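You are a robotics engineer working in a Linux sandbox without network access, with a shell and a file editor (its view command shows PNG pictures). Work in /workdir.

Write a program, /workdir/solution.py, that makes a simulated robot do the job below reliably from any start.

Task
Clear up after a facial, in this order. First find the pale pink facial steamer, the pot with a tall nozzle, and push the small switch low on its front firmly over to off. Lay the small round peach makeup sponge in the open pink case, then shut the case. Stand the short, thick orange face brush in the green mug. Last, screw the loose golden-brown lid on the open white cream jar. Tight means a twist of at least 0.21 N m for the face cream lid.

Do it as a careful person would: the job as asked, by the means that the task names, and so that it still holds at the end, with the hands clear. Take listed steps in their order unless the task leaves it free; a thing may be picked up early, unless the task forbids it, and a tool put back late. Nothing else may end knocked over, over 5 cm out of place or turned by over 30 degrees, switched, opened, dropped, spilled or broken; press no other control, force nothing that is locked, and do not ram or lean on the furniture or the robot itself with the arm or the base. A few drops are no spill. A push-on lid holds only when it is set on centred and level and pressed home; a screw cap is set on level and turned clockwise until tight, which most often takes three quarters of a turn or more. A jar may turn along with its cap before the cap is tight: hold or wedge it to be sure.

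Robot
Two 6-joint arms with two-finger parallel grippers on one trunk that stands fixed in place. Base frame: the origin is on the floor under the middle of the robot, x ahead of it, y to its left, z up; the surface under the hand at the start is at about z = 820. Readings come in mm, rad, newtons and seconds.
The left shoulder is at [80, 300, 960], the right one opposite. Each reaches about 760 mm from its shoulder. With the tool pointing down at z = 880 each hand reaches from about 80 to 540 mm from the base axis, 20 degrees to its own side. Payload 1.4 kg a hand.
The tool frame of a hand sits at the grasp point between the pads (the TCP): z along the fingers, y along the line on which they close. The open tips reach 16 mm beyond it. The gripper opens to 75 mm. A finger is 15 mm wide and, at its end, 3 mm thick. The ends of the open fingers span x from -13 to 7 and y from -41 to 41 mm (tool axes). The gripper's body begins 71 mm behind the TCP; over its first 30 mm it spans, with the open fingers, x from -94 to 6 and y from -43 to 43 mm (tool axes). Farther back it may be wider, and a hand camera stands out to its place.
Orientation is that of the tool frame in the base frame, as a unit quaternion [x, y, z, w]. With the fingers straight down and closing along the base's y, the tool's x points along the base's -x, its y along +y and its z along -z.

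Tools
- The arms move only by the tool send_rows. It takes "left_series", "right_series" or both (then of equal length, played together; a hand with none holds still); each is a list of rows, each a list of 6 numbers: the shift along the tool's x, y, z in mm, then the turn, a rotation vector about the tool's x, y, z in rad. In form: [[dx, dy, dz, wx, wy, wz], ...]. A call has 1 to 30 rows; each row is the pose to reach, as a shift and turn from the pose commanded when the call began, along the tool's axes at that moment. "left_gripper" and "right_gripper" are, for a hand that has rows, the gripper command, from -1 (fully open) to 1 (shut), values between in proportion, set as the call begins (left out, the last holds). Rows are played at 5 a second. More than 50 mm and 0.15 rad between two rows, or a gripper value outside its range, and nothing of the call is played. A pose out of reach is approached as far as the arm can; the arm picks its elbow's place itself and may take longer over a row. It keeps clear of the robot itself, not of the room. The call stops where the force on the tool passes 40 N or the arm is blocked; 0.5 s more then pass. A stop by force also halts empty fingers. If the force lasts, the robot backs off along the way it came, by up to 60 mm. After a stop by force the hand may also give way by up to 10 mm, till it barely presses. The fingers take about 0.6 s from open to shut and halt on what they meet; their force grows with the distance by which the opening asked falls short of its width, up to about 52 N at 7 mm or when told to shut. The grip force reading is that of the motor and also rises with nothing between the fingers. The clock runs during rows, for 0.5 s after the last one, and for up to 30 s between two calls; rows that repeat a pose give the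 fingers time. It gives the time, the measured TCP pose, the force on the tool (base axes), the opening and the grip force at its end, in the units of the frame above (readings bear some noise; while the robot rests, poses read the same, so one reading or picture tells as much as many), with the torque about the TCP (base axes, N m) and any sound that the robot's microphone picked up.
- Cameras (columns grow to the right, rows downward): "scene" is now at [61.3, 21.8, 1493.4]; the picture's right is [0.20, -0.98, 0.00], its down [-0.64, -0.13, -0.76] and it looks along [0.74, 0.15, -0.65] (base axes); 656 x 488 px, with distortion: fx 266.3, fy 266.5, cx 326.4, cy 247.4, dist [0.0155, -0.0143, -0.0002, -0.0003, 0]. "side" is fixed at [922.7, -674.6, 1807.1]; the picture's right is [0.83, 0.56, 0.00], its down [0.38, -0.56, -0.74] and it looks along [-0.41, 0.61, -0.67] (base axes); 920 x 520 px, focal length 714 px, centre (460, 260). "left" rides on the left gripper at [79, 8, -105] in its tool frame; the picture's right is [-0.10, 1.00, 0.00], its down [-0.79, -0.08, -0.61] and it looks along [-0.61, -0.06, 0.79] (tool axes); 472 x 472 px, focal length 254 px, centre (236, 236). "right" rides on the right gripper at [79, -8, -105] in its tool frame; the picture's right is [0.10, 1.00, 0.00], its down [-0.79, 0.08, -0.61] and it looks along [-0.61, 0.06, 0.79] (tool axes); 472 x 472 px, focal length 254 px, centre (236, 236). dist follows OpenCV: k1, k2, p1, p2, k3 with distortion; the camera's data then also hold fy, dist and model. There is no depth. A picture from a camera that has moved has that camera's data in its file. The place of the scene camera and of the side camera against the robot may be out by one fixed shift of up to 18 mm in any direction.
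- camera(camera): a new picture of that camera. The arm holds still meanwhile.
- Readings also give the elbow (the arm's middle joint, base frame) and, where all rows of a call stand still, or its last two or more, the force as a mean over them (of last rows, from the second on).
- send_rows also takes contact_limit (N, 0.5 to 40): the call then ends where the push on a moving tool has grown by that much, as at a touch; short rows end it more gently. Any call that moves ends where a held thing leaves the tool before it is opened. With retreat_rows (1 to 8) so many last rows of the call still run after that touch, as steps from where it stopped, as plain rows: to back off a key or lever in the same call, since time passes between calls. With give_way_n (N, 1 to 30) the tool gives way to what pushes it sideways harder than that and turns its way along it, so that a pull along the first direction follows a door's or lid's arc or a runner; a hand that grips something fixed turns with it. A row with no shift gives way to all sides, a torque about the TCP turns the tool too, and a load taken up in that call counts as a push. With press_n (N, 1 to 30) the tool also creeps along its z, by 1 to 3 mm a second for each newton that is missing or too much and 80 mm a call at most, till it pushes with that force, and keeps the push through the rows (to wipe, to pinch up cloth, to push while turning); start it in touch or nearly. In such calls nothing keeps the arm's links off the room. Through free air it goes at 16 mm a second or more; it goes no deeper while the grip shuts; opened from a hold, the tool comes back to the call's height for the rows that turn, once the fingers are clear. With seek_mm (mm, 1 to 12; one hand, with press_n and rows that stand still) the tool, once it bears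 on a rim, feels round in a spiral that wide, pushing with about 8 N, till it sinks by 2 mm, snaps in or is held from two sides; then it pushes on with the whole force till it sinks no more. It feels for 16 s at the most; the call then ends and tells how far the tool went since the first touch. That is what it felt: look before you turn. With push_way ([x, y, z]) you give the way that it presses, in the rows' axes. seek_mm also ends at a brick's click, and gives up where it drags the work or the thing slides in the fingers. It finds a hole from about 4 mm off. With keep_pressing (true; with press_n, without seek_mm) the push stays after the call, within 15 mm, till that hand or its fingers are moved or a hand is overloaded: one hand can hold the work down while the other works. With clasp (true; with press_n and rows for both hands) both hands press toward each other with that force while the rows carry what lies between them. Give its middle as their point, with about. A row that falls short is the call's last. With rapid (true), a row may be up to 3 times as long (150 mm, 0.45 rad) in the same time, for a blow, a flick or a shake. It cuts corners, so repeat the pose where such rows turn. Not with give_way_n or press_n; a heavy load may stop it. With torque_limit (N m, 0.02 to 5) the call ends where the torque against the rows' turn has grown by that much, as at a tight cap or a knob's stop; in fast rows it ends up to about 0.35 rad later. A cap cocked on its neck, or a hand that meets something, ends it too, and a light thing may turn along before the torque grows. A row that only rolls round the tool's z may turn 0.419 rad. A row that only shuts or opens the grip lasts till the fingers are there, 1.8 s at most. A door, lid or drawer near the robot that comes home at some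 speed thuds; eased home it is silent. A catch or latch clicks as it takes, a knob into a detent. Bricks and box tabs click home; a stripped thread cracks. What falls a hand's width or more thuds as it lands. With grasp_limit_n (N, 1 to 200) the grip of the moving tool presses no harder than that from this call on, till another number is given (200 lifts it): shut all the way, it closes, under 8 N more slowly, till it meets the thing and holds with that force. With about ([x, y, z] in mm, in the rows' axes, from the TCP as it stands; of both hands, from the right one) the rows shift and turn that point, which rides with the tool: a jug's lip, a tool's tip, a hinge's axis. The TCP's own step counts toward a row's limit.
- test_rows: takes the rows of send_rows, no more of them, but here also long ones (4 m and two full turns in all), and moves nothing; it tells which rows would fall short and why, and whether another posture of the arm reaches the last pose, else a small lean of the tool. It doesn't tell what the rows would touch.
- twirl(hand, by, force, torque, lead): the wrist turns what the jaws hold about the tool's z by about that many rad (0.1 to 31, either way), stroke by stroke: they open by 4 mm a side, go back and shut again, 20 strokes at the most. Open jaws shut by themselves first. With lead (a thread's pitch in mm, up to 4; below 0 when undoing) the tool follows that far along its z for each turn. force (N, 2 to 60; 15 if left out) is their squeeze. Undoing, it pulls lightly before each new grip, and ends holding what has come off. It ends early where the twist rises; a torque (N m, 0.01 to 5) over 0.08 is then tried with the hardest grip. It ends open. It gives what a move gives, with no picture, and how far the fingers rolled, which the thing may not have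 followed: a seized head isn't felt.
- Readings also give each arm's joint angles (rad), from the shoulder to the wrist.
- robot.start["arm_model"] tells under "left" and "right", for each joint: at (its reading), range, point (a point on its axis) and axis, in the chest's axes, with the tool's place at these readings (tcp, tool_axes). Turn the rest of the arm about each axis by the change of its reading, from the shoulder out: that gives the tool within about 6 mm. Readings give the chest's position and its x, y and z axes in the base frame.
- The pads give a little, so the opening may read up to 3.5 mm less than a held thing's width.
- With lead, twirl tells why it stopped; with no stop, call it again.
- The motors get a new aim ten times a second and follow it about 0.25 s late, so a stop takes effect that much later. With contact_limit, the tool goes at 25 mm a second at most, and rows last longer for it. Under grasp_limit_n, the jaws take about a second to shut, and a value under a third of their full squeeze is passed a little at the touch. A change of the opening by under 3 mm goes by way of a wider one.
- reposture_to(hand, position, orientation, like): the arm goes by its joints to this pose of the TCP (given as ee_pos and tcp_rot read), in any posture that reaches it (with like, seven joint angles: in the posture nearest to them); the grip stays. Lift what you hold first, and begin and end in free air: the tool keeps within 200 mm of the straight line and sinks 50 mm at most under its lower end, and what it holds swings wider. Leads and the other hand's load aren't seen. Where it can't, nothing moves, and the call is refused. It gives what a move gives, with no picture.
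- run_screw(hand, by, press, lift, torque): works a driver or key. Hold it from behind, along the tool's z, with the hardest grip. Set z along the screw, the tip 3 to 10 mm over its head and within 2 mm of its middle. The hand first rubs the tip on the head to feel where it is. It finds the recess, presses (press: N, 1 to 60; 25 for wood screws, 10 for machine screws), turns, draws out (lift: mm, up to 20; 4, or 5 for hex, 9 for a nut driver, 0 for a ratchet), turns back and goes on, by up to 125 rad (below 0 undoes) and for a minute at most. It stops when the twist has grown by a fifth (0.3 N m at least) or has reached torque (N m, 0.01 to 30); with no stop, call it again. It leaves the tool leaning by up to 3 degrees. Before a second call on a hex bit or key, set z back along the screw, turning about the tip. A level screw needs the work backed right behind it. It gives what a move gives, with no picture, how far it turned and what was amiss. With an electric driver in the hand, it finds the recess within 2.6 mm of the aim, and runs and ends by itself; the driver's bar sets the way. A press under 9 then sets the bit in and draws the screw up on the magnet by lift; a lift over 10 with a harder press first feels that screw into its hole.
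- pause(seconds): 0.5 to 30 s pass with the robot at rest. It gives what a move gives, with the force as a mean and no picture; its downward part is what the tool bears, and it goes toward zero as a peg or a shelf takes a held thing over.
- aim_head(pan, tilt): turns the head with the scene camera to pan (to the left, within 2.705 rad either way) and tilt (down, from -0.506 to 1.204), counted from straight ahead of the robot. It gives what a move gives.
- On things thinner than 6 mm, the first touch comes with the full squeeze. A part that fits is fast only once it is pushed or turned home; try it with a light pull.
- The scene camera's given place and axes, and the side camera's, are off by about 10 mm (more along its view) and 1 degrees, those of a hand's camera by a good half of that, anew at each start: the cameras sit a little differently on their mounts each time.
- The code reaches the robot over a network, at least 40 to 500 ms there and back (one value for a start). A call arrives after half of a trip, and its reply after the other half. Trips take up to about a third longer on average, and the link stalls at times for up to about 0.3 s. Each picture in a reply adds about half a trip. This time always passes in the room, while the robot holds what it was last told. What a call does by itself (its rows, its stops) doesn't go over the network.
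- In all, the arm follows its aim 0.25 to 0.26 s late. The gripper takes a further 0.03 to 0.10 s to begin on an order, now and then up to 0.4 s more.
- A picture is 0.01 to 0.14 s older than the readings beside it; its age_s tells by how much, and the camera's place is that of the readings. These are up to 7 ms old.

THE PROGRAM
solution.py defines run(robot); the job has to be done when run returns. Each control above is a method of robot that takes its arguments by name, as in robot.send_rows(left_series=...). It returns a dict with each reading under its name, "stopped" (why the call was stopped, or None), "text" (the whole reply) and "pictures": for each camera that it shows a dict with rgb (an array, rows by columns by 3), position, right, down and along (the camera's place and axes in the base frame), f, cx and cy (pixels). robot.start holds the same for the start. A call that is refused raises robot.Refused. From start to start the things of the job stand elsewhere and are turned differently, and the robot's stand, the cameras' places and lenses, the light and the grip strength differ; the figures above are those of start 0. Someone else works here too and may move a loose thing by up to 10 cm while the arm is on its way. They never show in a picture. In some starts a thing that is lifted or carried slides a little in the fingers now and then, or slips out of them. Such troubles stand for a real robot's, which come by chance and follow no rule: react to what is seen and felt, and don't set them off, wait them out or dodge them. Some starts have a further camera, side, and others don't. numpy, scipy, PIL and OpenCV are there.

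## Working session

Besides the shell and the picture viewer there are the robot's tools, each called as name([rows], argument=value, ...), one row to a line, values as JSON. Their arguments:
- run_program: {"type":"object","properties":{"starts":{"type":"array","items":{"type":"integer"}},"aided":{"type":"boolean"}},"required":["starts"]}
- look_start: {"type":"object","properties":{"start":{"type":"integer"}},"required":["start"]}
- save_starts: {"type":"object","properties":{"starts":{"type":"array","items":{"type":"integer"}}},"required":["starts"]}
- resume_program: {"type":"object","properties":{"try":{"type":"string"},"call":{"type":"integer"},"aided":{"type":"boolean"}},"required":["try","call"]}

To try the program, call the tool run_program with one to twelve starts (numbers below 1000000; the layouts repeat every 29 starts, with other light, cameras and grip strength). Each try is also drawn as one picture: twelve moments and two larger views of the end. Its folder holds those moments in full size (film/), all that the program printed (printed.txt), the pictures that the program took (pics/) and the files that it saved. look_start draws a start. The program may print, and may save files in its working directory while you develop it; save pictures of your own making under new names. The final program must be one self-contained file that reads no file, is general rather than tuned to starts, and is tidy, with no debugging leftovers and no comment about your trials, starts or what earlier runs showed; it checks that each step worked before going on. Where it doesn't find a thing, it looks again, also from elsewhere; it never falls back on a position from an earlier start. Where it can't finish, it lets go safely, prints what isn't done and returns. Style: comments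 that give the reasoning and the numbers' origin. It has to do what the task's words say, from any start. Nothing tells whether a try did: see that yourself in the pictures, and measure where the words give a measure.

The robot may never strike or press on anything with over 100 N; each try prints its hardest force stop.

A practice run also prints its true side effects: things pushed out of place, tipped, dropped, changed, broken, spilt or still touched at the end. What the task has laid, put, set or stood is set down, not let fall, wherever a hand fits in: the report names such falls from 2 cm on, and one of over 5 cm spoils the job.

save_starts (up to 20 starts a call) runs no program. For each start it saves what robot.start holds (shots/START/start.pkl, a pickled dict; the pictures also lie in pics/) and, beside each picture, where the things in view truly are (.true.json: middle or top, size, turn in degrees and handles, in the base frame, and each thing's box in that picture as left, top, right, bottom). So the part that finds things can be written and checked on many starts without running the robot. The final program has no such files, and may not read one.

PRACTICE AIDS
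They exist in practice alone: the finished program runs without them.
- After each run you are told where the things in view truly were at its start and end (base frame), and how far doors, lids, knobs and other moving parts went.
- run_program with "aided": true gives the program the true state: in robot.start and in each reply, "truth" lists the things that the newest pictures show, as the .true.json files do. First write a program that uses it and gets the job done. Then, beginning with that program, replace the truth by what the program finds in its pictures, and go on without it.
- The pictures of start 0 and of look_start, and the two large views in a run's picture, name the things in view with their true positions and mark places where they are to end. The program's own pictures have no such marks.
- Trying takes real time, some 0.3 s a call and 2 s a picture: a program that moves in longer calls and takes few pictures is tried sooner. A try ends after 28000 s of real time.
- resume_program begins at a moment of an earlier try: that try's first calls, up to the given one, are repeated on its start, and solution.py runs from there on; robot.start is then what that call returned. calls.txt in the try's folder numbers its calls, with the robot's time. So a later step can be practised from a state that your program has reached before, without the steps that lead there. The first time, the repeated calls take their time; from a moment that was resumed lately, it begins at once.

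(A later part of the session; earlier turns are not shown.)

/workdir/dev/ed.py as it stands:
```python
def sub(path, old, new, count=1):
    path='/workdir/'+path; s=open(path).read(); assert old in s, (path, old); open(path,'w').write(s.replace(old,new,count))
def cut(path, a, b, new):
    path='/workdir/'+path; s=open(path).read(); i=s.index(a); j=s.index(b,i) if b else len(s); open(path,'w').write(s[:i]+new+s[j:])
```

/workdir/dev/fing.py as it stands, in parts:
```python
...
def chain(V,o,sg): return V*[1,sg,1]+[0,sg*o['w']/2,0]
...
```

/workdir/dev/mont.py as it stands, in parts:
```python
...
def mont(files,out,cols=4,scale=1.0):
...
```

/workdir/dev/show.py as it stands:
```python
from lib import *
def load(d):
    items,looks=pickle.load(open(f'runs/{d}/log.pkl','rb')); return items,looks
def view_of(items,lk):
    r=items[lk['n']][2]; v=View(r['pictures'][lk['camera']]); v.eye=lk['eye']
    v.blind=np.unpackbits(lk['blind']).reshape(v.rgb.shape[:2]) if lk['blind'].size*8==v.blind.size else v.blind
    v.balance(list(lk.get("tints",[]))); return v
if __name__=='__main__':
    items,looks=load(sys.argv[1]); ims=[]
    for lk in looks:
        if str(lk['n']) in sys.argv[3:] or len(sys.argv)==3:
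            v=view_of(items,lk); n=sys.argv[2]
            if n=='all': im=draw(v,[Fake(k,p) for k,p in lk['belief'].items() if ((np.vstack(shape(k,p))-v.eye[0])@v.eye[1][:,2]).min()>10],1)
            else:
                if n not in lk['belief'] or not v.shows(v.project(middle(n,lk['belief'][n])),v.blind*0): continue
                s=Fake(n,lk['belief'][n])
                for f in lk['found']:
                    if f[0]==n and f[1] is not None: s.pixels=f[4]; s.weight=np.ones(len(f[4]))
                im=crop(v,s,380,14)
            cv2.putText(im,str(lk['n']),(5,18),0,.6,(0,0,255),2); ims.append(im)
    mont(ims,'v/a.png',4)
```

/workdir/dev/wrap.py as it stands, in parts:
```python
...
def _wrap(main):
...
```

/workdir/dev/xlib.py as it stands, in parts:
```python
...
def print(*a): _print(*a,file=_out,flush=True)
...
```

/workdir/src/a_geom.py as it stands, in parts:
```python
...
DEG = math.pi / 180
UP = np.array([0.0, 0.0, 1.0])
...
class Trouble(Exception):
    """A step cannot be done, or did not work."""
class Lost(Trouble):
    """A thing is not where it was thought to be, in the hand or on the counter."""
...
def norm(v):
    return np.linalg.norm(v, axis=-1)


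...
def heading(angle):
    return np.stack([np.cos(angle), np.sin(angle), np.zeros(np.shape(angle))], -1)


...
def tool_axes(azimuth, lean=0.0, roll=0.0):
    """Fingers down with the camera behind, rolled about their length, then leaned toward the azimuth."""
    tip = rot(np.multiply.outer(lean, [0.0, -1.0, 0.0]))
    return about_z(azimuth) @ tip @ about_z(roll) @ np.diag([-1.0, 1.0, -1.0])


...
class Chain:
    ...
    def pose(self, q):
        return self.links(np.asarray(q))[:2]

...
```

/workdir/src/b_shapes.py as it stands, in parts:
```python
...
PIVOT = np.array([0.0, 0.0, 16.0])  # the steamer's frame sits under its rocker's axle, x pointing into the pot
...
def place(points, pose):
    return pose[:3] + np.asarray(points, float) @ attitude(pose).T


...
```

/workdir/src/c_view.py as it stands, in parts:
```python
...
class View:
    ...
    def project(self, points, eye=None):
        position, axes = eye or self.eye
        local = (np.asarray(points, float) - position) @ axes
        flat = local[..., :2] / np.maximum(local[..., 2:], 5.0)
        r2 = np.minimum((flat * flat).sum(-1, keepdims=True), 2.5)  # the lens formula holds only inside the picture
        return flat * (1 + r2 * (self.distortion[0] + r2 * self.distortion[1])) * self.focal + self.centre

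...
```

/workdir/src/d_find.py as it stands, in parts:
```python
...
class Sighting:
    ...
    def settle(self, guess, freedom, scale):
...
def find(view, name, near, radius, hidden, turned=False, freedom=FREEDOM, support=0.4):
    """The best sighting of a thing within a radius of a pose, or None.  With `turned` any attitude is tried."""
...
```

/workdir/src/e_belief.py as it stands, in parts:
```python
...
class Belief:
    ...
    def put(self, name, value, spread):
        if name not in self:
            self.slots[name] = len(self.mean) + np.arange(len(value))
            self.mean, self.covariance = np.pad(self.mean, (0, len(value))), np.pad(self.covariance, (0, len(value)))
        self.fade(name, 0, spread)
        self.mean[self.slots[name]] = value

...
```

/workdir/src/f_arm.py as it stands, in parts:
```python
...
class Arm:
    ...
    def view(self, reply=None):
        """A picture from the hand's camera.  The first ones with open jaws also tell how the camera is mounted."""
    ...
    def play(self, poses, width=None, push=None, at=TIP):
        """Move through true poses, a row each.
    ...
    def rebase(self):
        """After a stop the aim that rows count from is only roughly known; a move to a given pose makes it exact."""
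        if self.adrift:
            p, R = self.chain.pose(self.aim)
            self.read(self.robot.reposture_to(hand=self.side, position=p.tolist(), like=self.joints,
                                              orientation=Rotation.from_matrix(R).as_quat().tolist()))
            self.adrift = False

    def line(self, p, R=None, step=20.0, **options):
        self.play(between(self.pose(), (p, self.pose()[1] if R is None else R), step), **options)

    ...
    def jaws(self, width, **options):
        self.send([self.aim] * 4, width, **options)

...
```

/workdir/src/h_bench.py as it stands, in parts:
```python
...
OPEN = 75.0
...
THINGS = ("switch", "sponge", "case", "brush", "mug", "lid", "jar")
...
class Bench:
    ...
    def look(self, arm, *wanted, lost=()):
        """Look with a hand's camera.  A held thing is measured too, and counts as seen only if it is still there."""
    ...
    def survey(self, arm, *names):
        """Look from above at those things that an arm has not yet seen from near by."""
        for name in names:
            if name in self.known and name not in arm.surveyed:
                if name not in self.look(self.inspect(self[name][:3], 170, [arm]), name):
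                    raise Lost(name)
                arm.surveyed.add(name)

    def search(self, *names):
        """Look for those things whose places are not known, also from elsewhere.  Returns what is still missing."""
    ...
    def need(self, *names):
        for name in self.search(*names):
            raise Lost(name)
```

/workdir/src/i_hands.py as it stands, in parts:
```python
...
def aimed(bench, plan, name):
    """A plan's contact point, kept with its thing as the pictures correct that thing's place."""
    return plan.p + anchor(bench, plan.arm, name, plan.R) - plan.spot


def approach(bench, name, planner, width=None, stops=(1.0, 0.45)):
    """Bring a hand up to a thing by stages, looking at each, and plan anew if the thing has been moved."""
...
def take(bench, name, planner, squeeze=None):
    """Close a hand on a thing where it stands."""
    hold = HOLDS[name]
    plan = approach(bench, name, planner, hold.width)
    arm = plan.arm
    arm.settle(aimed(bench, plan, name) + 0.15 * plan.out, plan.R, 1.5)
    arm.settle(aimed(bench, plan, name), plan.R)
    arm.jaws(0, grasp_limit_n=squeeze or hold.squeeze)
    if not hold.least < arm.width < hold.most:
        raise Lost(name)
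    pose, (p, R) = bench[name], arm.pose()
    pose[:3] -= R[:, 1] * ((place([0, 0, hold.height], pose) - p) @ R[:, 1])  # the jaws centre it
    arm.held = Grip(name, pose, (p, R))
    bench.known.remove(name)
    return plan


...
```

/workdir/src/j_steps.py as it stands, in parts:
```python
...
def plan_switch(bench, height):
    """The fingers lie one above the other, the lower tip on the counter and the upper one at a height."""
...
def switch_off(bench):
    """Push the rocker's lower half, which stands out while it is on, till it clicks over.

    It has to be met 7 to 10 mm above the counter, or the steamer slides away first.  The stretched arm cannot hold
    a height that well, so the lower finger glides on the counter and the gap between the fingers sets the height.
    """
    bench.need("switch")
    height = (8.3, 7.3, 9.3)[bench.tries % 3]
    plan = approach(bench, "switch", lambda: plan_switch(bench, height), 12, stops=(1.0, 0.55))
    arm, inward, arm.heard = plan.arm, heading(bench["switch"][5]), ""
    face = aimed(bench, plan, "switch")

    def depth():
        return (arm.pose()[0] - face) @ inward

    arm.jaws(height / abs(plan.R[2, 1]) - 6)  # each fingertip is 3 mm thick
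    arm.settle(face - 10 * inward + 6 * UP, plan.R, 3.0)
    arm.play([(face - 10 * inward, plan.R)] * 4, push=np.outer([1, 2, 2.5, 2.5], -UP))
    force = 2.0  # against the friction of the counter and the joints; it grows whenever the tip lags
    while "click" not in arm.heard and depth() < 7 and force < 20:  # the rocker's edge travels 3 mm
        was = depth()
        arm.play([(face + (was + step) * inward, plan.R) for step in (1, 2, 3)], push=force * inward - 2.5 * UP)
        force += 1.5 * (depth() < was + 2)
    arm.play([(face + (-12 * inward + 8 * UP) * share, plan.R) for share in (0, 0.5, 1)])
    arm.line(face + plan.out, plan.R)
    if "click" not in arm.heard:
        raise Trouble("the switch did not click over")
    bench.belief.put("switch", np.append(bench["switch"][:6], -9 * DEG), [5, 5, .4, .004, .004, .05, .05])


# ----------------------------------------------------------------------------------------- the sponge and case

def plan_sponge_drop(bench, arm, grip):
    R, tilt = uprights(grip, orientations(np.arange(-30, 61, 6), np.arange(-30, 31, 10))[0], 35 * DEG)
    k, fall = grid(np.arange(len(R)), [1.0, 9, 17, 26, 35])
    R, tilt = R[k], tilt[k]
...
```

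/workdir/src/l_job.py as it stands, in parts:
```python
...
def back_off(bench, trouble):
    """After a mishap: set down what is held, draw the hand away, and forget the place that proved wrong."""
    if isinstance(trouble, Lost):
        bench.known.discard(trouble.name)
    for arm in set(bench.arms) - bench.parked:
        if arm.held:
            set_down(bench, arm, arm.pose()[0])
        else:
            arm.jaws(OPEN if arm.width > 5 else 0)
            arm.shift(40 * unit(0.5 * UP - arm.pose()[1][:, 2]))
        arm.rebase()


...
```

```bash
cd /workdir && python3 - <<'E'
import sys; sys.path.insert(0,'dev')
from ed import *
cut('src/j_steps.py','    bench.need("switch")\n','\n\n# ------------------------------------------------------------------------------------- the sponge'[:2]+'\n# ----','''    bench.need("switch")
    height = (8.3, 9.3, 7.8)[bench.tries % 3]
    plan = approach(bench, "switch", lambda: plan_switch(bench, height), 12, stops=(1.0, 0.55))
    arm, inward, arm.heard = plan.arm, heading(bench["switch"][5]), ""
    face = aimed(bench, plan, "switch")

    def depth():
        return (arm.pose()[0] - face) @ inward

    arm.jaws(height / abs(plan.R[2, 1]) - 6)  # each fingertip is 3 mm thick
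    arm.settle(face - 10 * inward + 6 * UP, plan.R, 3.0)
    arm.play([(face - 10 * inward, plan.R)] * 4, push=np.outer([1, 2, 2.5, 2.5], -UP))
    force = 2.0  # against the friction of the counter and the joints; it grows whenever the tip lags
    while "click" not in arm.heard and depth() < 7 and force < 20:  # the rocker's edge travels 3 mm
        was = depth()
        with suppress(Trouble):  # at this stretch the joints' friction alone can read as a force stop
            arm.play([(face + (was + step) * inward, plan.R) for step in (1, 2, 3)], push=force * inward - 2.5 * UP)
        force += 1.5 * (depth() < was + 2)
    clicked = "click" in arm.heard  # one that comes later is the rocker falling back
    arm.play([(face + (-12 * inward + 8 * UP) * share, plan.R) for share in (0, 0.5, 1)])
    arm.line(face + 0.55 * plan.out, plan.R)
    bench.belief.put("switch", np.append(bench["switch"][:6], 0), [5, 5, .4, .004, .004, .05, .2])
    bench.look(arm, "switch")
    arm.line(face + plan.out, plan.R)
    bench.look(arm, "switch")
    arm.rebase()
    if not clicked:
        raise Trouble("the switch did not click over")
''')
sub('src/l_job.py','''            arm.jaws(OPEN if arm.width > 5 else 0)
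''','')
sub('src/i_hands.py','''    if not hold.least < arm.width < hold.most:
        raise Lost(name)''','''    if not hold.least < arm.width < hold.most:
        arm.jaws(hold.width)
        raise Lost(name)''')
E
sed -n 18,56p src/j_steps.py; cat dev/lidonly.py; cat > dev/swonly.py <<'E'
STEPS = STEPS[:1]
def prepare(bench):
    if not bench.tries:
        for arm in bench.arms:
            arm.view(bench.robot.start)
            arm.line(arm.pose()[0] + [-30, 0, 120], tool_axes(0.0, 10 * DEG), 30)
    bench.search(*THINGS)
    for name in ("mug", "brush", "jar", "lid", "case", "sponge"):
        if name in bench.known and norm(bench[name][:2] - bench.arms[0].chain.foot[:2]) < 660:
            bench.survey(bench.arms[0], name)
run = _wrap(run)
E
./build.sh dev/swonly.py; python3 tr.py | cut -c1-60
```

```text
def switch_off(bench):
    """Push the rocker's lower half, which stands out while it is on, till it clicks over.

    It has to be met 7 to 10 mm above the counter, or the steamer slides away first.  The stretched arm cannot hold
    a height that well, so the lower finger glides on the counter and the gap between the fingers sets the height.
    """
    bench.need("switch")
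    height = (8.3, 9.3, 7.8)[bench.tries % 3]
    plan = approach(bench, "switch", lambda: plan_switch(bench, height), 12, stops=(1.0, 0.55))
    arm, inward, arm.heard = plan.arm, heading(bench["switch"][5]), ""
    face = aimed(bench, plan, "switch")

    def depth():
        return (arm.pose()[0] - face) @ inward

    arm.jaws(height / abs(plan.R[2, 1]) - 6)  # each fingertip is 3 mm thick
    arm.settle(face - 10 * inward + 6 * UP, plan.R, 3.0)
    arm.play([(face - 10 * inward, plan.R)] * 4, push=np.outer([1, 2, 2.5, 2.5], -UP))
    force = 2.0  # against the friction of the counter and the joints; it grows whenever the tip lags
    while "click" not in arm.heard and depth() < 7 and force < 20:  # the rocker's edge travels 3 mm
        was = depth()
        with suppress(Trouble):  # at this stretch the joints' friction alone can read as a force stop
            arm.play([(face + (was + step) * inward, plan.R) for step in (1, 2, 3)], push=force * inward - 2.5 * UP)
        force += 1.5 * (depth() < was + 2)
    clicked = "click" in arm.heard  # one that comes later is the rocker falling back
    arm.play([(face + (-12 * inward + 8 * UP) * share, plan.R) for share in (0, 0.5, 1)])
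    arm.line(face + 0.55 * plan.out, plan.R)
    bench.belief.put("switch", np.append(bench["switch"][:6], 0), [5, 5, .4, .004, .004, .05, .2])
    bench.look(arm, "switch")
    arm.line(face + plan.out, plan.R)
    bench.look(arm, "switch")
    arm.rebase()
    if not clicked:
        raise Trouble("the switch did not click over")



# ----------------------------------------------------------------------------------------- the sponge and case

STEPS = STEPS[4:]
run = _wrap(run)
0 4 L [398 298 885] R [ 397 -303  884] sw (726,165) sp (610,
1 4 L [306 300 885] R [ 398 -303  884] sw (776,115) sp (660,
2 4 L [398 300 885] R [ 399 -300  885] sw (726,165) sp (610,
3 4 L [497 302 886] R [ 305 -300  885] sw (676,115) sp (560,
4 4 L [398 297 884] R [ 396 -300  884] sw (676,165) sp (560,
5 4 L [397 303 887] R [ 397 -300  886] sw (726,215) sp (610,
6 4 L [398 303 888] R [ 394 -300  886] sw (726,215) sp (610,
7 4 L [308 302 886] R [ 398 -301  885] sw (726,165) sp (610,
8 4 L [398 302 888] R [ 396 -303  885] sw (776,215) sp (660,
9 4 L [398 299 885] R [ 396 -303  885] sw (726,165) sp (610,
10 4 L [399 304 886] R [ 398 -301  885] sw (726,115) sp (610
11 4 L [306 298 885] R [ 399 -300  885] sw (676,165) sp (560
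12 4 L [398 303 886] R [ 397 -300  884] sw (726,165) sp (610
13 4 L [394 303 891] R [ 398 -301  885] sw (726,165) sp (610
14 4 L [306 299 884] R [ 396 -300  884] sw (676,165) sp (560
15 4 L [398 300 886] R [ 398 -297  886] sw (726,215) sp (610
16 4 L [400 301 885] R [ 394 -301  885] sw (726,165) sp (610
17 4 L [397 300 886] R [ 398 -298  885] sw (726,165) sp (610
18 4 L [397 299 885] R [ 398 -303  885] sw (726,165) sp (610
19 4 L [397 302 886] R [ 399 -300  885] sw (726,165) sp (610
20 4 L [398 302 884] R [ 397 -299  884] sw (726,165) sp (610
21 4 L [398 303 886] R [ 393 -300  884] sw (726,165) sp (610
22 4 L [400 298 886] R [ 398 -303  884] sw (726,165) sp (610
23 4 L [398 303 886] R [ 398 -300  885] sw (726,165) sp (610
24 4 L [306 302 884] R [ 305 -298  884] sw (726,265) sp (610
25 4 L [397 300 885] R [ 400 -297  886] sw (726,215) sp (610
26 4 L [398 302 886] R [ 398 -303  884] sw (676,165) sp (560
27 4 L [398 300 886] R [ 398 -303  886] sw (726,215) sp (610
28 4 L [309 300 885] R [ 398 -303  884] sw (776,165) sp (660
29 4 L [397 299 885] R [ 397 -300  885] sw (726,165) sp (610
30 4 L [306 300 885] R [ 398 -299  884] sw (776,115) sp (660
31 4 L [398 303 886] R [ 399 -300  885] sw (726,165) sp (610
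32 4 L [497 302 886] R [ 305 -300  885] sw (676,115) sp (560
33 4 L [398 299 885] R [ 397 -303  884] sw (676,165) sp (560
34 4 L [398 303 887] R [ 398 -301  886] sw (726,215) sp (610
35 4 L [396 303 887] R [ 394 -300  886] sw (726,215) sp (610
36 4 L [308 300 885] R [ 398 -302  885] sw (726,165) sp (610
37 4 L [398 303 888] R [ 395 -303  885] sw (776,215) sp (660
38 4 L [398 300 885] R [ 397 -297  884] sw (726,165) sp (610
39 4 L [398 299 886] R [ 398 -301  884] sw (726,115) sp (610
```

run_program(starts=[4,45,19,56,29,44,30,37], aided=true)

```text
start 4: the program ran to its end; ended at 67 s after 32 calls; force stops 0; side effects: none; picture: runs/023_start4/film.png
truly, at the start (base frame, mm): steamer switch middle [676.0, 165.0, 836.0], turned to 9.0 degrees (shut -9.0, open 9.0); makeup sponge middle [560.0, 30.0, 834.0]; travel soap case top [423.0, -95.0, 823.0], turned -151.0 degrees; travel soap case lid middle [443.0, -131.0, 892.0], turned to 100.0 degrees (shut 0.0, open 140.0); silicone face brush middle [536.0, 180.0, 879.0], turned 2.0 degrees; mint mug top [402.0, 423.0, 824.0], turned -31.0 degrees; face cream jar middle [465.0, 173.0, 843.0], turned -83.0 degrees; electric toothbrush middle [369.0, -380.0, 840.0], turned -90.0 degrees; tooth mug middle [415.0, 415.0, 869.0], turned -31.0 degrees; mouthwash bottle middle [400.0, -450.0, 904.0], turned -90.0 degrees; mouthwash cap middle [400.0, -450.0, 982.0], turned -90.0 degrees; electric toothbrush middle [379.0, -495.0, 840.0], turned -90.0 degrees; travel soap case middle [423.0, -95.0, 838.0], turned -151.0 degrees; face cream lid middle [420.0, 90.0, 826.0], turned -90.0 degrees; nail polish cap middle [600.0, -200.0, 858.0], turned -90.0 degrees; nail polish bottle middle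 [600.0, -200.0, 837.0], turned -90.0 degrees
truly, at the end (base frame, mm): steamer switch middle [676.0, 165.0, 836.0], turned to -9.0 degrees (shut -9.0, open 9.0); makeup sponge middle [560.0, 30.0, 834.0]; travel soap case top [423.0, -95.0, 823.0], turned -151.0 degrees; travel soap case lid middle [443.0, -131.0, 892.0], turned to 100.0 degrees (shut 0.0, open 140.0); silicone face brush middle [536.0, 180.0, 879.0], turned 2.0 degrees; face cream jar middle [465.0, 173.0, 843.0], turned -83.0 degrees; facial steamer middle [764.0, 160.0, 927.0], turned -90.0 degrees; comb middle [715.0, 310.0, 822.0], turned -82.0 degrees; UV start key middle [792.0, 305.0, 865.0], slid to -0.0 (shut 0.0, open 3.0); steamer nozzle middle [806.0, 160.0, 1056.0], turned to -0.0 degrees (shut 0.0, open 45.0); face cream lid middle [420.0, 90.0, 826.0], turned -90.0 degrees; folded glasses middle [600.0, 420.0, 841.0], turned -85.0 degrees; toothbrush charger middle [875.0, 25.0, 841.0], turned -90.0 degrees; gel nail tip middle [690.0, -107.0, 849.0], turned -90.0 degrees; jade bangle middle [705.0, 440.0, 825.0], turned -90.0 degrees; UV steriliser middle [860.0, 355.0, 855.0], turned -90.0 degrees
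truly, parts that move: steamer switch turns from -9 (shut) to 9 (open) degrees: 9 at the start, -9 to 9 on the way, -9 at the end; travel soap case lid turns from 0 (shut) to 140 (open) degrees: 100 at the start, 100 to 100 on the way, 100 at the end; hand soap pump slides from 0 (shut) to 12 (open) mm: -0 at the start, -0 to -0 on the way, -0 at the end; left bench drawer slides from 0 (shut) to 400 (open) mm: 0 at the start, 0 to 0 on the way, 0 at the end; steamer nozzle turns from 0 (shut) to 45 (open) degrees: -0 at the start, -0 to -0 on the way, -0 at the end; UV start key slides from 0 (shut) to 3 (open) mm: -0 at the start, -0 to -0 on the way, -0 at the end; middle bench drawer slides from 0 (shut) to 400 (open) mm: 0 at the start, 0 to 0 on the way, 0 at the end
All done.

start 45: the program ran to its end; ended at 69 s after 37 calls; force stops 0; side effects: none; picture: runs/023_start45/film.png
truly, at the start (base frame, mm): steamer switch middle [726.0, 165.0, 836.0], turned to 9.0 degrees (shut -9.0, open 9.0); makeup sponge middle [610.0, 30.0, 834.0]; travel soap case top [544.0, -143.0, 823.0], turned -39.0 degrees; travel soap case lid middle [570.0, -111.0, 892.0], turned to 100.0 degrees (shut 0.0, open 140.0); silicone face brush middle [526.0, 281.0, 879.0], turned 25.0 degrees; mint mug top [518.0, 470.0, 824.0], turned -61.0 degrees; face cream jar middle [402.0, 223.0, 843.0], turned 107.0 degrees; electric toothbrush middle [419.0, -380.0, 840.0], turned -90.0 degrees; mouthwash bottle middle [450.0, -450.0, 904.0], turned -90.0 degrees; mouthwash cap middle [450.0, -450.0, 982.0], turned -90.0 degrees; tooth mug middle [526.0, 456.0, 869.0], turned -61.0 degrees; electric toothbrush middle [429.0, -495.0, 840.0], turned -90.0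 degrees; travel soap case middle [544.0, -143.0, 838.0], turned -39.0 degrees; face cream lid middle [470.0, 90.0, 826.0], turned -90.0 degrees; folded glasses middle [650.0, 420.0, 841.0], turned -85.0 degrees; nail polish cap middle [650.0, -200.0, 858.0], turned -90.0 degrees
truly, at the end (base frame, mm): steamer switch middle [726.0, 165.0, 836.0], turned to -9.0 degrees (shut -9.0, open 9.0); makeup sponge middle [610.0, 30.0, 834.0]; travel soap case top [544.0, -143.0, 823.0], turned -39.0 degrees; travel soap case lid middle [570.0, -111.0, 892.0], turned to 100.0 degrees (shut 0.0, open 140.0); silicone face brush middle [526.0, 281.0, 879.0], turned 25.0 degrees; mint mug top [518.0, 470.0, 824.0], turned -61.0 degrees; face cream jar middle [402.0, 223.0, 843.0], turned 107.0 degrees; facial steamer middle [814.0, 160.0, 927.0], turned -90.0 degrees; comb middle [765.0, 310.0, 822.0], turned -82.0 degrees; face cream lid middle [470.0, 90.0, 826.0], turned -90.0 degrees; UV start key middle [842.0, 305.0, 865.0], slid to -0.0 (shut 0.0, open 3.0); folded glasses middle [650.0, 420.0, 841.0], turned -85.0 degrees; steamer nozzle middle [856.0, 160.0, 1056.0], turned to -0.0 degrees (shut 0.0, open 45.0); jade bangle middle [755.0, 440.0, 825.0], turned -90.0 degrees; gel nail tip middle [740.0, -107.0, 849.0], turned -90.0 degrees; toothbrush charger middle [925.0, 25.0, 841.0], turned -90.0 degrees
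truly, parts that move: steamer switch turns from -9 (shut) to 9 (open) degrees: 9 at the start, -9 to 9 on the way, -9 at the end; travel soap case lid turns from 0 (shut) to 140 (open) degrees: 100 at the start, 100 to 100 on the way, 100 at the end; left bench drawer slides from 0 (shut) to 400 (open) mm: 0 at the start, 0 to 0 on the way, 0 at the end; middle bench drawer slides from 0 (shut) to 400 (open) mm: 0 at the start, 0 to 0 on the way, 0 at the end; steamer nozzle turns from 0 (shut) to 45 (open) degrees: -0 at the start, -0 to -0 on the way, -0 at the end; UV start key slides from 0 (shut) to 3 (open) mm: -0 at the start, -0 to -0 on the way, -0 at the end
All done.

start 19: the program ran to its end; ended at 66 s after 38 calls; force stops 0; side effects: none; picture: runs/023_start19/film.png
truly, at the start (base frame, mm): steamer switch middle [726.0, 165.0, 836.0], turned to 9.0 degrees (shut -9.0, open 9.0); makeup sponge middle [610.0, 30.0, 834.0]; travel soap case top [538.0, -119.0, 823.0], turned -131.0 degrees; travel soap case lid middle [569.0, -146.0, 892.0], turned to 100.0 degrees (shut 0.0, open 140.0); silicone face brush middle [477.0, 322.0, 879.0], turned -87.0 degrees; mint mug top [448.0, 498.0, 824.0], turned -150.0 degrees; face cream jar middle [382.0, 226.0, 843.0], turned 120.0 degrees; electric toothbrush middle [419.0, -380.0, 840.0], turned -90.0 degrees; mouthwash bottle middle [450.0, -450.0, 904.0], turned -90.0 degrees; mouthwash cap middle [450.0, -450.0, 982.0], turned -90.0 degrees; tooth mug middle [434.0, 490.0, 869.0], turned -150.0 degrees; electric toothbrush middle [429.0, -495.0, 840.0], turned -90.0 degrees; face cream lid middle [470.0, 90.0, 826.0], turned -90.0 degrees; travel soap case middle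 [538.0, -119.0, 838.0], turned -131.0 degrees; nail polish cap middle [650.0, -200.0, 858.0], turned -90.0 degrees; folded glasses middle [650.0, 420.0, 841.0], turned -85.0 degrees
truly, at the end (base frame, mm): steamer switch middle [726.0, 165.0, 836.0], turned to -9.0 degrees (shut -9.0, open 9.0); makeup sponge middle [610.0, 30.0, 834.0]; travel soap case top [538.0, -119.0, 823.0], turned -131.0 degrees; travel soap case lid middle [569.0, -146.0, 892.0], turned to 100.0 degrees (shut 0.0, open 140.0); silicone face brush middle [477.0, 322.0, 879.0], turned -87.0 degrees; mint mug top [448.0, 498.0, 824.0], turned -150.0 degrees; face cream jar middle [382.0, 226.0, 843.0], turned 120.0 degrees; facial steamer middle [814.0, 160.0, 927.0], turned -90.0 degrees; comb middle [765.0, 310.0, 822.0], turned -82.0 degrees; face cream lid middle [470.0, 90.0, 826.0], turned -90.0 degrees; UV start key middle [842.0, 305.0, 865.0], slid to -0.0 (shut 0.0, open 3.0); folded glasses middle [650.0, 420.0, 841.0], turned -85.0 degrees; steamer nozzle middle [856.0, 160.0, 1056.0], turned to -0.0 degrees (shut 0.0, open 45.0); jade bangle middle [755.0, 440.0, 825.0], turned -90.0 degrees; gel nail tip middle [740.0, -107.0, 849.0], turned -90.0 degrees; toothbrush charger middle [925.0, 25.0, 841.0], turned -90.0 degrees
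truly, parts that move: steamer switch turns from -9 (shut) to 9 (open) degrees: 9 at the start, -9 to 9 on the way, -9 at the end; travel soap case lid turns from 0 (shut) to 140 (open) degrees: 100 at the start, 100 to 100 on the way, 100 at the end; left bench drawer slides from 0 (shut) to 400 (open) mm: 0 at the start, 0 to 0 on the way, 0 at the end; middle bench drawer slides from 0 (shut) to 400 (open) mm: 0 at the start, 0 to 0 on the way, 0 at the end; steamer nozzle turns from 0 (shut) to 45 (open) degrees: -0 at the start, -0 to -0 on the way, -0 at the end; UV start key slides from 0 (shut) to 3 (open) mm: -0 at the start, -0 to -0 on the way, -0 at the end
All done.

start 56: the program ran to its end; ended at 67 s after 37 calls; force stops 0; side effects: none; picture: runs/023_start56/film.png
truly, at the start (base frame, mm): steamer switch middle [726.0, 215.0, 836.0], turned to 9.0 degrees (shut -9.0, open 9.0); makeup sponge middle [610.0, 80.0, 834.0]; travel soap case top [514.0, 30.0, 823.0], turned 7.0 degrees; travel soap case lid middle [509.0, 70.0, 892.0], turned to 100.0 degrees (shut 0.0, open 140.0); silicone face brush middle [498.0, 463.0, 879.0], turned -21.0 degrees; mint mug top [486.0, 566.0, 824.0], turned -159.0 degrees; face cream jar middle [351.0, 251.0, 843.0], turned 11.0 degrees; electric toothbrush middle [419.0, -330.0, 840.0], turned -90.0 degrees; mouthwash bottle middle [450.0, -400.0, 904.0], turned -90.0 degrees; electric toothbrush middle [429.0, -445.0, 840.0], turned -90.0 degrees; face cream lid middle [470.0, 140.0, 826.0], turned -90.0 degrees; hand soap bottle middle [520.0, -500.0, 886.0], turned -90.0 degrees; tooth mug middle [471.0, 560.0, 869.0], turned -159.0 degrees; nail polish cap middle [650.0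, -150.0, 858.0], turned -90.0 degrees; nail polish bottle middle [650.0, -150.0, 837.0], turned -90.0 degrees; folded glasses middle [650.0, 470.0, 841.0], turned -85.0 degrees
truly, at the end (base frame, mm): steamer switch middle [726.0, 215.0, 836.0], turned to -9.0 degrees (shut -9.0, open 9.0); makeup sponge middle [610.0, 80.0, 834.0]; travel soap case top [514.0, 30.0, 823.0], turned 7.0 degrees; travel soap case lid middle [509.0, 70.0, 892.0], turned to 100.0 degrees (shut 0.0, open 140.0); silicone face brush middle [498.0, 463.0, 879.0], turned -21.0 degrees; mint mug top [486.0, 566.0, 824.0], turned -159.0 degrees; face cream jar middle [351.0, 251.0, 843.0], turned 11.0 degrees; facial steamer middle [815.0, 210.0, 927.0], turned -90.0 degrees; comb middle [765.0, 360.0, 822.0], turned -82.0 degrees; face cream lid middle [470.0, 140.0, 826.0], turned -90.0 degrees; UV start key middle [842.0, 355.0, 865.0], slid to -0.0 (shut 0.0, open 3.0); travel soap case middle [514.0, 30.0, 838.0], turned 7.0 degrees; folded glasses middle [650.0, 470.0, 841.0], turned -85.0 degrees; steamer nozzle middle [857.0, 210.0, 1056.0], turned to -0.0 degrees (shut 0.0, open 45.0); gel nail tip middle [740.0, -57.0, 849.0], turned -90.0 degrees; jade bangle middle [755.0, 490.0, 825.0], turned -90.0 degrees
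truly, parts that move: steamer switch turns from -9 (shut) to 9 (open) degrees: 9 at the start, -9 to 9 on the way, -9 at the end; travel soap case lid turns from 0 (shut) to 140 (open) degrees: 100 at the start, 100 to 100 on the way, 100 at the end; hand soap pump slides from 0 (shut) to 12 (open) mm: -0 at the start, -0 to -0 on the way, -0 at the end; left bench drawer slides from 0 (shut) to 400 (open) mm: 0 at the start, 0 to 0 on the way, 0 at the end; steamer nozzle turns from 0 (shut) to 45 (open) degrees: -0 at the start, -0 to -0 on the way, -0 at the end; UV start key slides from 0 (shut) to 3 (open) mm: -0 at the start, -0 to -0 on the way, -0 at the end
All done.

start 29: the program ran to its end; ended at 73 s after 38 calls; force stops 0; side effects: none; picture: runs/023_start29/film.png
truly, at the start (base frame, mm): steamer switch middle [726.0, 165.0, 836.0], turned to 9.0 degrees (shut -9.0, open 9.0); makeup sponge middle [610.0, 30.0, 834.0]; travel soap case top [507.0, -102.0, 823.0], turned -140.0 degrees; travel soap case lid middle [533.0, -133.0, 892.0], turned to 100.0 degrees (shut 0.0, open 140.0); silicone face brush middle [509.0, 258.0, 879.0], turned -180.0 degrees; mint mug top [508.0, 537.0, 824.0], turned 56.0 degrees; face cream jar middle [417.0, 175.0, 843.0], turned 44.0 degrees; electric toothbrush middle [419.0, -380.0, 840.0], turned -90.0 degrees; mouthwash bottle middle [450.0, -450.0, 904.0], turned -90.0 degrees; mouthwash cap middle [450.0, -450.0, 982.0], turned -90.0 degrees; electric toothbrush middle [429.0, -495.0, 840.0], turned -90.0 degrees; face cream lid middle [470.0, 90.0, 826.0], turned -90.0 degrees; travel soap case middle [507.0, -102.0, 838.0], turned -140.0 degrees; tooth mug middle [517.0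, 550.0, 869.0], turned 56.0 degrees; nail polish cap middle [650.0, -200.0, 858.0], turned -90.0 degrees; folded glasses middle [650.0, 420.0, 841.0], turned -85.0 degrees
truly, at the end (base frame, mm): steamer switch middle [726.0, 165.0, 836.0], turned to -9.0 degrees (shut -9.0, open 9.0); makeup sponge middle [610.0, 30.0, 834.0]; travel soap case top [507.0, -102.0, 823.0], turned -140.0 degrees; travel soap case lid middle [533.0, -133.0, 892.0], turned to 100.0 degrees (shut 0.0, open 140.0); silicone face brush middle [509.0, 258.0, 879.0], turned -180.0 degrees; mint mug top [508.0, 537.0, 824.0], turned 56.0 degrees; face cream jar middle [417.0, 175.0, 843.0], turned 44.0 degrees; facial steamer middle [815.0, 160.0, 927.0], turned -90.0 degrees; comb middle [765.0, 310.0, 822.0], turned -82.0 degrees; face cream lid middle [470.0, 90.0, 826.0], turned -90.0 degrees; UV start key middle [842.0, 305.0, 865.0], slid to -0.0 (shut 0.0, open 3.0); folded glasses middle [650.0, 420.0, 841.0], turned -85.0 degrees; steamer nozzle middle [856.0, 160.0, 1056.0], turned to -0.0 degrees (shut 0.0, open 45.0); jade bangle middle [755.0, 440.0, 825.0], turned -90.0 degrees; toothbrush charger middle [925.0, 25.0, 841.0], turned -90.0 degrees; left bench drawer middle [560.0, 396.0, 669.0], slid to 0.0 (shut 0.0, open 400.0)
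truly, parts that move: steamer switch turns from -9 (shut) to 9 (open) degrees: 9 at the start, -9 to 9 on the way, -9 at the end; travel soap case lid turns from 0 (shut) to 140 (open) degrees: 100 at the start, 100 to 100 on the way, 100 at the end; hand soap pump slides from 0 (shut) to 12 (open) mm: -0 at the start, -0 to -0 on the way, -0 at the end; left bench drawer slides from 0 (shut) to 400 (open) mm: 0 at the start, 0 to 0 on the way, 0 at the end; ultrasonic start key slides from 0 (shut) to 3 (open) mm: -0 at the start, -0 to -0 on the way, -0 at the end; middle bench drawer slides from 0 (shut) to 400 (open) mm: 0 at the start, 0 to 0 on the way, 0 at the end; steamer nozzle turns from 0 (shut) to 45 (open) degrees: -0 at the start, -0 to -0 on the way, -0 at the end; UV start key slides from 0 (shut) to 3 (open) mm: -0 at the start, -0 to -0 on the way, -0 at the end
All done.

start 44: the program ran to its end; ended at 74 s after 40 calls; force stops 0; side effects: none; picture: runs/023_start44/film.png
truly, at the start (base frame, mm): steamer switch middle [726.0, 215.0, 836.0], turned to 9.0 degrees (shut -9.0, open 9.0); makeup sponge middle [610.0, 80.0, 834.0]; travel soap case top [445.0, -91.0, 823.0], turned -79.0 degrees; travel soap case lid middle [485.0, -83.0, 892.0], turned to 100.0 degrees (shut 0.0, open 140.0); silicone face brush middle [429.0, 401.0, 879.0], turned 69.0 degrees; face cream jar middle [613.0, 222.0, 843.0], turned 106.0 degrees; electric toothbrush middle [419.0, -330.0, 840.0], turned -90.0 degrees; mouthwash bottle middle [450.0, -400.0, 904.0], turned -90.0 degrees; electric toothbrush middle [429.0, -445.0, 840.0], turned -90.0 degrees; face cream lid middle [470.0, 140.0, 826.0], turned -90.0 degrees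; travel soap case middle [445.0, -91.0, 838.0], turned -79.0 degrees; hand soap bottle middle [520.0, -500.0, 886.0], turned -90.0 degrees; hand soap pump middle [509.0, -500.0, 975.0], slid to -0.0 (shut 0.0, open 12.0); tooth mug middle [450.0, 570.0, 869.0], turned 94.0 degrees; nail polish cap middle [650.0, -150.0, 858.0], turned -90.0 degrees; nail polish bottle middle [650.0, -150.0, 837.0], turned -90.0 degrees
truly, at the end (base frame, mm): steamer switch middle [726.0, 215.0, 836.0], turned to -9.0 degrees (shut -9.0, open 9.0); makeup sponge middle [610.0, 80.0, 834.0]; travel soap case top [445.0, -91.0, 823.0], turned -79.0 degrees; travel soap case lid middle [485.0, -83.0, 892.0], turned to 100.0 degrees (shut 0.0, open 140.0); silicone face brush middle [429.0, 401.0, 879.0], turned 69.0 degrees; face cream jar middle [613.0, 222.0, 843.0], turned 106.0 degrees; facial steamer middle [815.0, 210.0, 927.0], turned -90.0 degrees; comb middle [765.0, 360.0, 822.0], turned -82.0 degrees; UV start key middle [842.0, 355.0, 865.0], slid to -0.0 (shut 0.0, open 3.0); steamer nozzle middle [857.0, 210.0, 1056.0], turned to -0.0 degrees (shut 0.0, open 45.0); face cream lid middle [470.0, 140.0, 826.0], turned -90.0 degrees; folded glasses middle [650.0, 470.0, 841.0], turned -85.0 degrees; toothbrush charger middle [925.0, 75.0, 841.0], turned -90.0 degrees; jade bangle middle [755.0, 490.0, 825.0], turned -90.0 degrees; UV steriliser middle [910.0, 405.0, 855.0], turned -90.0 degrees; gel nail tip middle [740.0, -57.0, 849.0], turned -90.0 degrees
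truly, parts that move: steamer switch turns from -9 (shut) to 9 (open) degrees: 9 at the start, -9 to 9 on the way, -9 at the end; travel soap case lid turns from 0 (shut) to 140 (open) degrees: 100 at the start, 100 to 100 on the way, 100 at the end; hand soap pump slides from 0 (shut) to 12 (open) mm: -0 at the start, -0 to -0 on the way, -0 at the end; left bench drawer slides from 0 (shut) to 400 (open) mm: 0 at the start, 0 to 0 on the way, 0 at the end; steamer nozzle turns from 0 (shut) to 45 (open) degrees: -0 at the start, -0 to -0 on the way, -0 at the end; UV start key slides from 0 (shut) to 3 (open) mm: -0 at the start, -0 to -0 on the way, -0 at the end; middle bench drawer slides from 0 (shut) to 400 (open) mm: 0 at the start, 0 to 0 on the way, 0 at the end
All done.

start 30: the program ran to its end; ended at 77 s after 34 calls; force stops 0; side effects: none; picture: runs/023_start30/film.png
truly, at the start (base frame, mm): steamer switch middle [776.0, 115.0, 836.0], turned to 9.0 degrees (shut -9.0, open 9.0); makeup sponge middle [660.0, -20.0, 834.0]; travel soap case lid middle [633.0, -114.0, 892.0], turned to 100.0 degrees (shut 0.0, open 140.0); silicone face brush middle [629.0, 193.0, 879.0], turned -152.0 degrees; face cream jar middle [473.0, 139.0, 843.0], turned -84.0 degrees; tooth mug middle [451.0, 370.0, 869.0], turned -99.0 degrees; electric toothbrush middle [469.0, -430.0, 840.0], turned -90.0 degrees; mouthwash bottle middle [500.0, -500.0, 904.0], turned -90.0 degrees; electric toothbrush middle [479.0, -545.0, 840.0], turned -90.0 degrees; nail polish cap middle [700.0, -250.0, 858.0], turned -90.0 degrees; nail polish bottle middle [700.0, -250.0, 837.0], turned -90.0 degrees; middle bench drawer middle [610.0, -201.0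, 669.0], slid to 0.0 (shut 0.0, open 400.0); travel soap case middle [669.0, -133.0, 838.0], turned 63.0 degrees; face cream lid middle [520.0, 40.0, 826.0], turned -90.0 degrees; hand soap bottle middle [570.0, -600.0, 886.0], turned -90.0 degrees; hand soap pump middle [559.0, -600.0, 975.0], slid to -0.0 (shut 0.0, open 12.0)
truly, at the end (base frame, mm): steamer switch middle [776.0, 115.0, 836.0], turned to -9.0 degrees (shut -9.0, open 9.0); makeup sponge middle [660.0, -20.0, 834.0]; travel soap case lid middle [633.0, -114.0, 892.0], turned to 100.0 degrees (shut 0.0, open 140.0); silicone face brush middle [629.0, 193.0, 879.0], turned -152.0 degrees; face cream jar middle [473.0, 139.0, 843.0], turned -84.0 degrees; facial steamer middle [864.0, 110.0, 927.0], turned -90.0 degrees; comb middle [815.0, 260.0, 822.0], turned -82.0 degrees; UV start key middle [892.0, 255.0, 865.0], slid to -0.0 (shut 0.0, open 3.0); steamer nozzle middle [906.0, 110.0, 1056.0], turned to -0.0 degrees (shut 0.0, open 45.0); face cream lid middle [520.0, 40.0, 826.0], turned -90.0 degrees; folded glasses middle [700.0, 370.0, 841.0], turned -85.0 degrees; travel soap case middle [669.0, -133.0, 838.0], turned 63.0 degrees; jade bangle middle [805.0, 390.0, 825.0], turned -90.0 degrees; toothbrush charger middle [975.0, -25.0, 841.0], turned -90.0 degrees; UV steriliser middle [960.0, 305.0, 855.0], turned -90.0 degrees; gel nail tip middle [790.0, -157.0, 849.0], turned -90.0 degrees
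truly, parts that move: steamer switch turns from -9 (shut) to 9 (open) degrees: 9 at the start, -9 to 9 on the way, -9 at the end; travel soap case lid turns from 0 (shut) to 140 (open) degrees: 100 at the start, 100 to 100 on the way, 100 at the end; middle bench drawer slides from 0 (shut) to 400 (open) mm: 0 at the start, 0 to 0 on the way, 0 at the end; hand soap pump slides from 0 (shut) to 12 (open) mm: -0 at the start, -0 to -0 on the way, -0 at the end; left bench drawer slides from 0 (shut) to 400 (open) mm: 0 at the start, 0 to 0 on the way, 0 at the end; UV start key slides from 0 (shut) to 3 (open) mm: -0 at the start, -0 to -0 on the way, -0 at the end; steamer nozzle turns from 0 (shut) to 45 (open) degrees: -0 at the start, -0 to -0 on the way, -0 at the end
All done.

start 37: the program ran to its end; ended at 80 s after 41 calls; force stops 0; side effects: none; picture: runs/023_start37/film.png
truly, at the start (base frame, mm): steamer switch middle [776.0, 215.0, 836.0], turned to 9.0 degrees (shut -9.0, open 9.0); makeup sponge middle [660.0, 80.0, 834.0]; travel soap case top [430.0, -5.0, 823.0], turned -155.0 degrees; travel soap case lid middle [447.0, -42.0, 892.0], turned to 100.0 degrees (shut 0.0, open 140.0); silicone face brush middle [552.0, 237.0, 879.0], turned -144.0 degrees; mint mug top [573.0, 490.0, 824.0], turned -165.0 degrees; face cream jar middle [440.0, 338.0, 843.0], turned 1.0 degrees; mouthwash bottle middle [500.0, -400.0, 904.0], turned -90.0 degrees; electric toothbrush middle [469.0, -330.0, 840.0], turned -90.0 degrees; mouthwash cap middle [500.0, -400.0, 982.0], turned -90.0 degrees; electric toothbrush middle [479.0, -445.0, 840.0], turned -90.0 degrees; face cream lid middle [520.0, 140.0, 826.0], turned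 -90.0 degrees; tooth mug middle [558.0, 486.0, 869.0], turned -165.0 degrees; hand soap bottle middle [570.0, -500.0, 886.0], turned -90.0 degrees; hand soap pump middle [559.0, -500.0, 975.0], slid to -0.0 (shut 0.0, open 12.0); travel soap case middle [430.0, -5.0, 838.0], turned -155.0 degrees
truly, at the end (base frame, mm): steamer switch middle [776.0, 215.0, 836.0], turned to -9.0 degrees (shut -9.0, open 9.0); makeup sponge middle [660.0, 80.0, 834.0]; travel soap case top [430.0, -5.0, 823.0], turned -155.0 degrees; travel soap case lid middle [447.0, -42.0, 892.0], turned to 100.0 degrees (shut 0.0, open 140.0); silicone face brush middle [552.0, 237.0, 879.0], turned -144.0 degrees; mint mug top [573.0, 490.0, 824.0], turned -165.0 degrees; face cream jar middle [440.0, 338.0, 843.0], turned 1.0 degrees; comb middle [815.0, 360.0, 822.0], turned -82.0 degrees; facial steamer middle [864.0, 210.0, 927.0], turned -90.0 degrees; face cream lid middle [520.0, 140.0, 826.0], turned -90.0 degrees; UV start key middle [892.0, 355.0, 865.0], slid to -0.0 (shut 0.0, open 3.0); folded glasses middle [700.0, 470.0, 841.0], turned -85.0 degrees; steamer nozzle middle [906.0, 210.0, 1056.0], turned to -0.0 degrees (shut 0.0, open 45.0); jade bangle middle [805.0, 490.0, 825.0], turned -90.0 degrees; gel nail tip middle [790.0, -57.0, 849.0], turned -90.0 degrees; tooth mug middle [558.0, 486.0, 869.0], turned -165.0 degrees
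truly, parts that move: steamer switch turns from -9 (shut) to 9 (open) degrees: 9 at the start, -9 to 9 on the way, -9 at the end; travel soap case lid turns from 0 (shut) to 140 (open) degrees: 100 at the start, 100 to 100 on the way, 100 at the end; hand soap pump slides from 0 (shut) to 12 (open) mm: -0 at the start, -0 to -0 on the way, -0 at the end; left bench drawer slides from 0 (shut) to 400 (open) mm: 0 at the start, 0 to 0 on the way, 0 at the end; UV start key slides from 0 (shut) to 3 (open) mm: -0 at the start, -0 to -0 on the way, -0 at the end; steamer nozzle turns from 0 (shut) to 45 (open) degrees: -0 at the start, -0 to -0 on the way, -0 at the end; middle bench drawer slides from 0 (shut) to 400 (open) mm: 0 at the start, 0 to 0 on the way, 0 at the end
All done.
```

```bash
cd /workdir && cat > dev/d3.py <<'E'
from show import *
ims=[]
for d in sorted(glob.glob('runs/023_*')):
    d=d[5:]
    items,looks=load(d)
    row=[]
    for lk in looks[-3:]:
        v=view_of(items,lk); r=[]
        for h in (0,-9,9):
            g=lk['belief']['switch'].copy(); g[6]=h*DEG
            s=find(v,'switch',g,45,v.blind); r.append(s and (round(math.degrees(s.pose[6])),round(s.support*100)))
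        row.append(f"{r}")
        if lk is not looks[-1]:
            c=v.project(place(PIVOT,lk['belief']['switch'])); k=4
            M=np.float32([[k,0,150-k*c[0]],[0,k,150-k*c[1]]])
            ims.append(cv2.warpAffine(v.rgb[...,::-1].astype(np.uint8),M,(300,300),flags=cv2.INTER_CUBIC))
    print(d,' | '.join(row))
mont(ims,'v/a.png',4)
E
python3 dev/d3.py; grep -h -c push runs/023_*/out.txt | xargs;  grep -h '!!!!!\|STOPPED s' runs/023_*/out.txt | cut -c1-150
```

```text
023_start19 [(7, 83), (2, 79), (10, 83)] | [(-4, 84), (-7, 84), (-2, 83)] | [(-4, 84), (-7, 87), (-1, 83)]
023_start29 [(7, 84), (1, 79), (10, 83)] | [(-4, 85), (-7, 86), (-2, 83)] | [(-4, 83), (-7, 84), (0, 83)]
023_start30 [(5, 59), (2, 56), (8, 59)] | [(-5, 60), (-7, 61), (-2, 62)] | [(-5, 59), (-7, 61), (-3, 60)]
023_start37 [(2, 77), (-5, 76), (10, 78)] | [(1, 87), (-7, 88), (8, 84)] | [(0, 76), (-8, 76), (8, 75)]
023_start4 [(6, 72), (1, 71), (10, 74)] | [(-4, 72), (-8, 74), (1, 71)] | [(-4, 66), (-8, 68), (0, 67)]
023_start44 [(2, 74), (-5, 73), (9, 75)] | [(-2, 78), (-9, 78), (7, 77)] | [(-2, 84), (-9, 85), (5, 82)]
023_start45 [(7, 80), (1, 77), (10, 80)] | [(-5, 84), (-7, 84), (-3, 83)] | [(-5, 77), (-7, 77), (-2, 76)]
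023_start56 [(7, 81), (2, 79), (10, 82)] | [(-4, 82), (-6, 84), (-2, 82)] | [(-3, 84), (-7, 85), (0, 83)]
7 7 6 6 4 4 6 7
```

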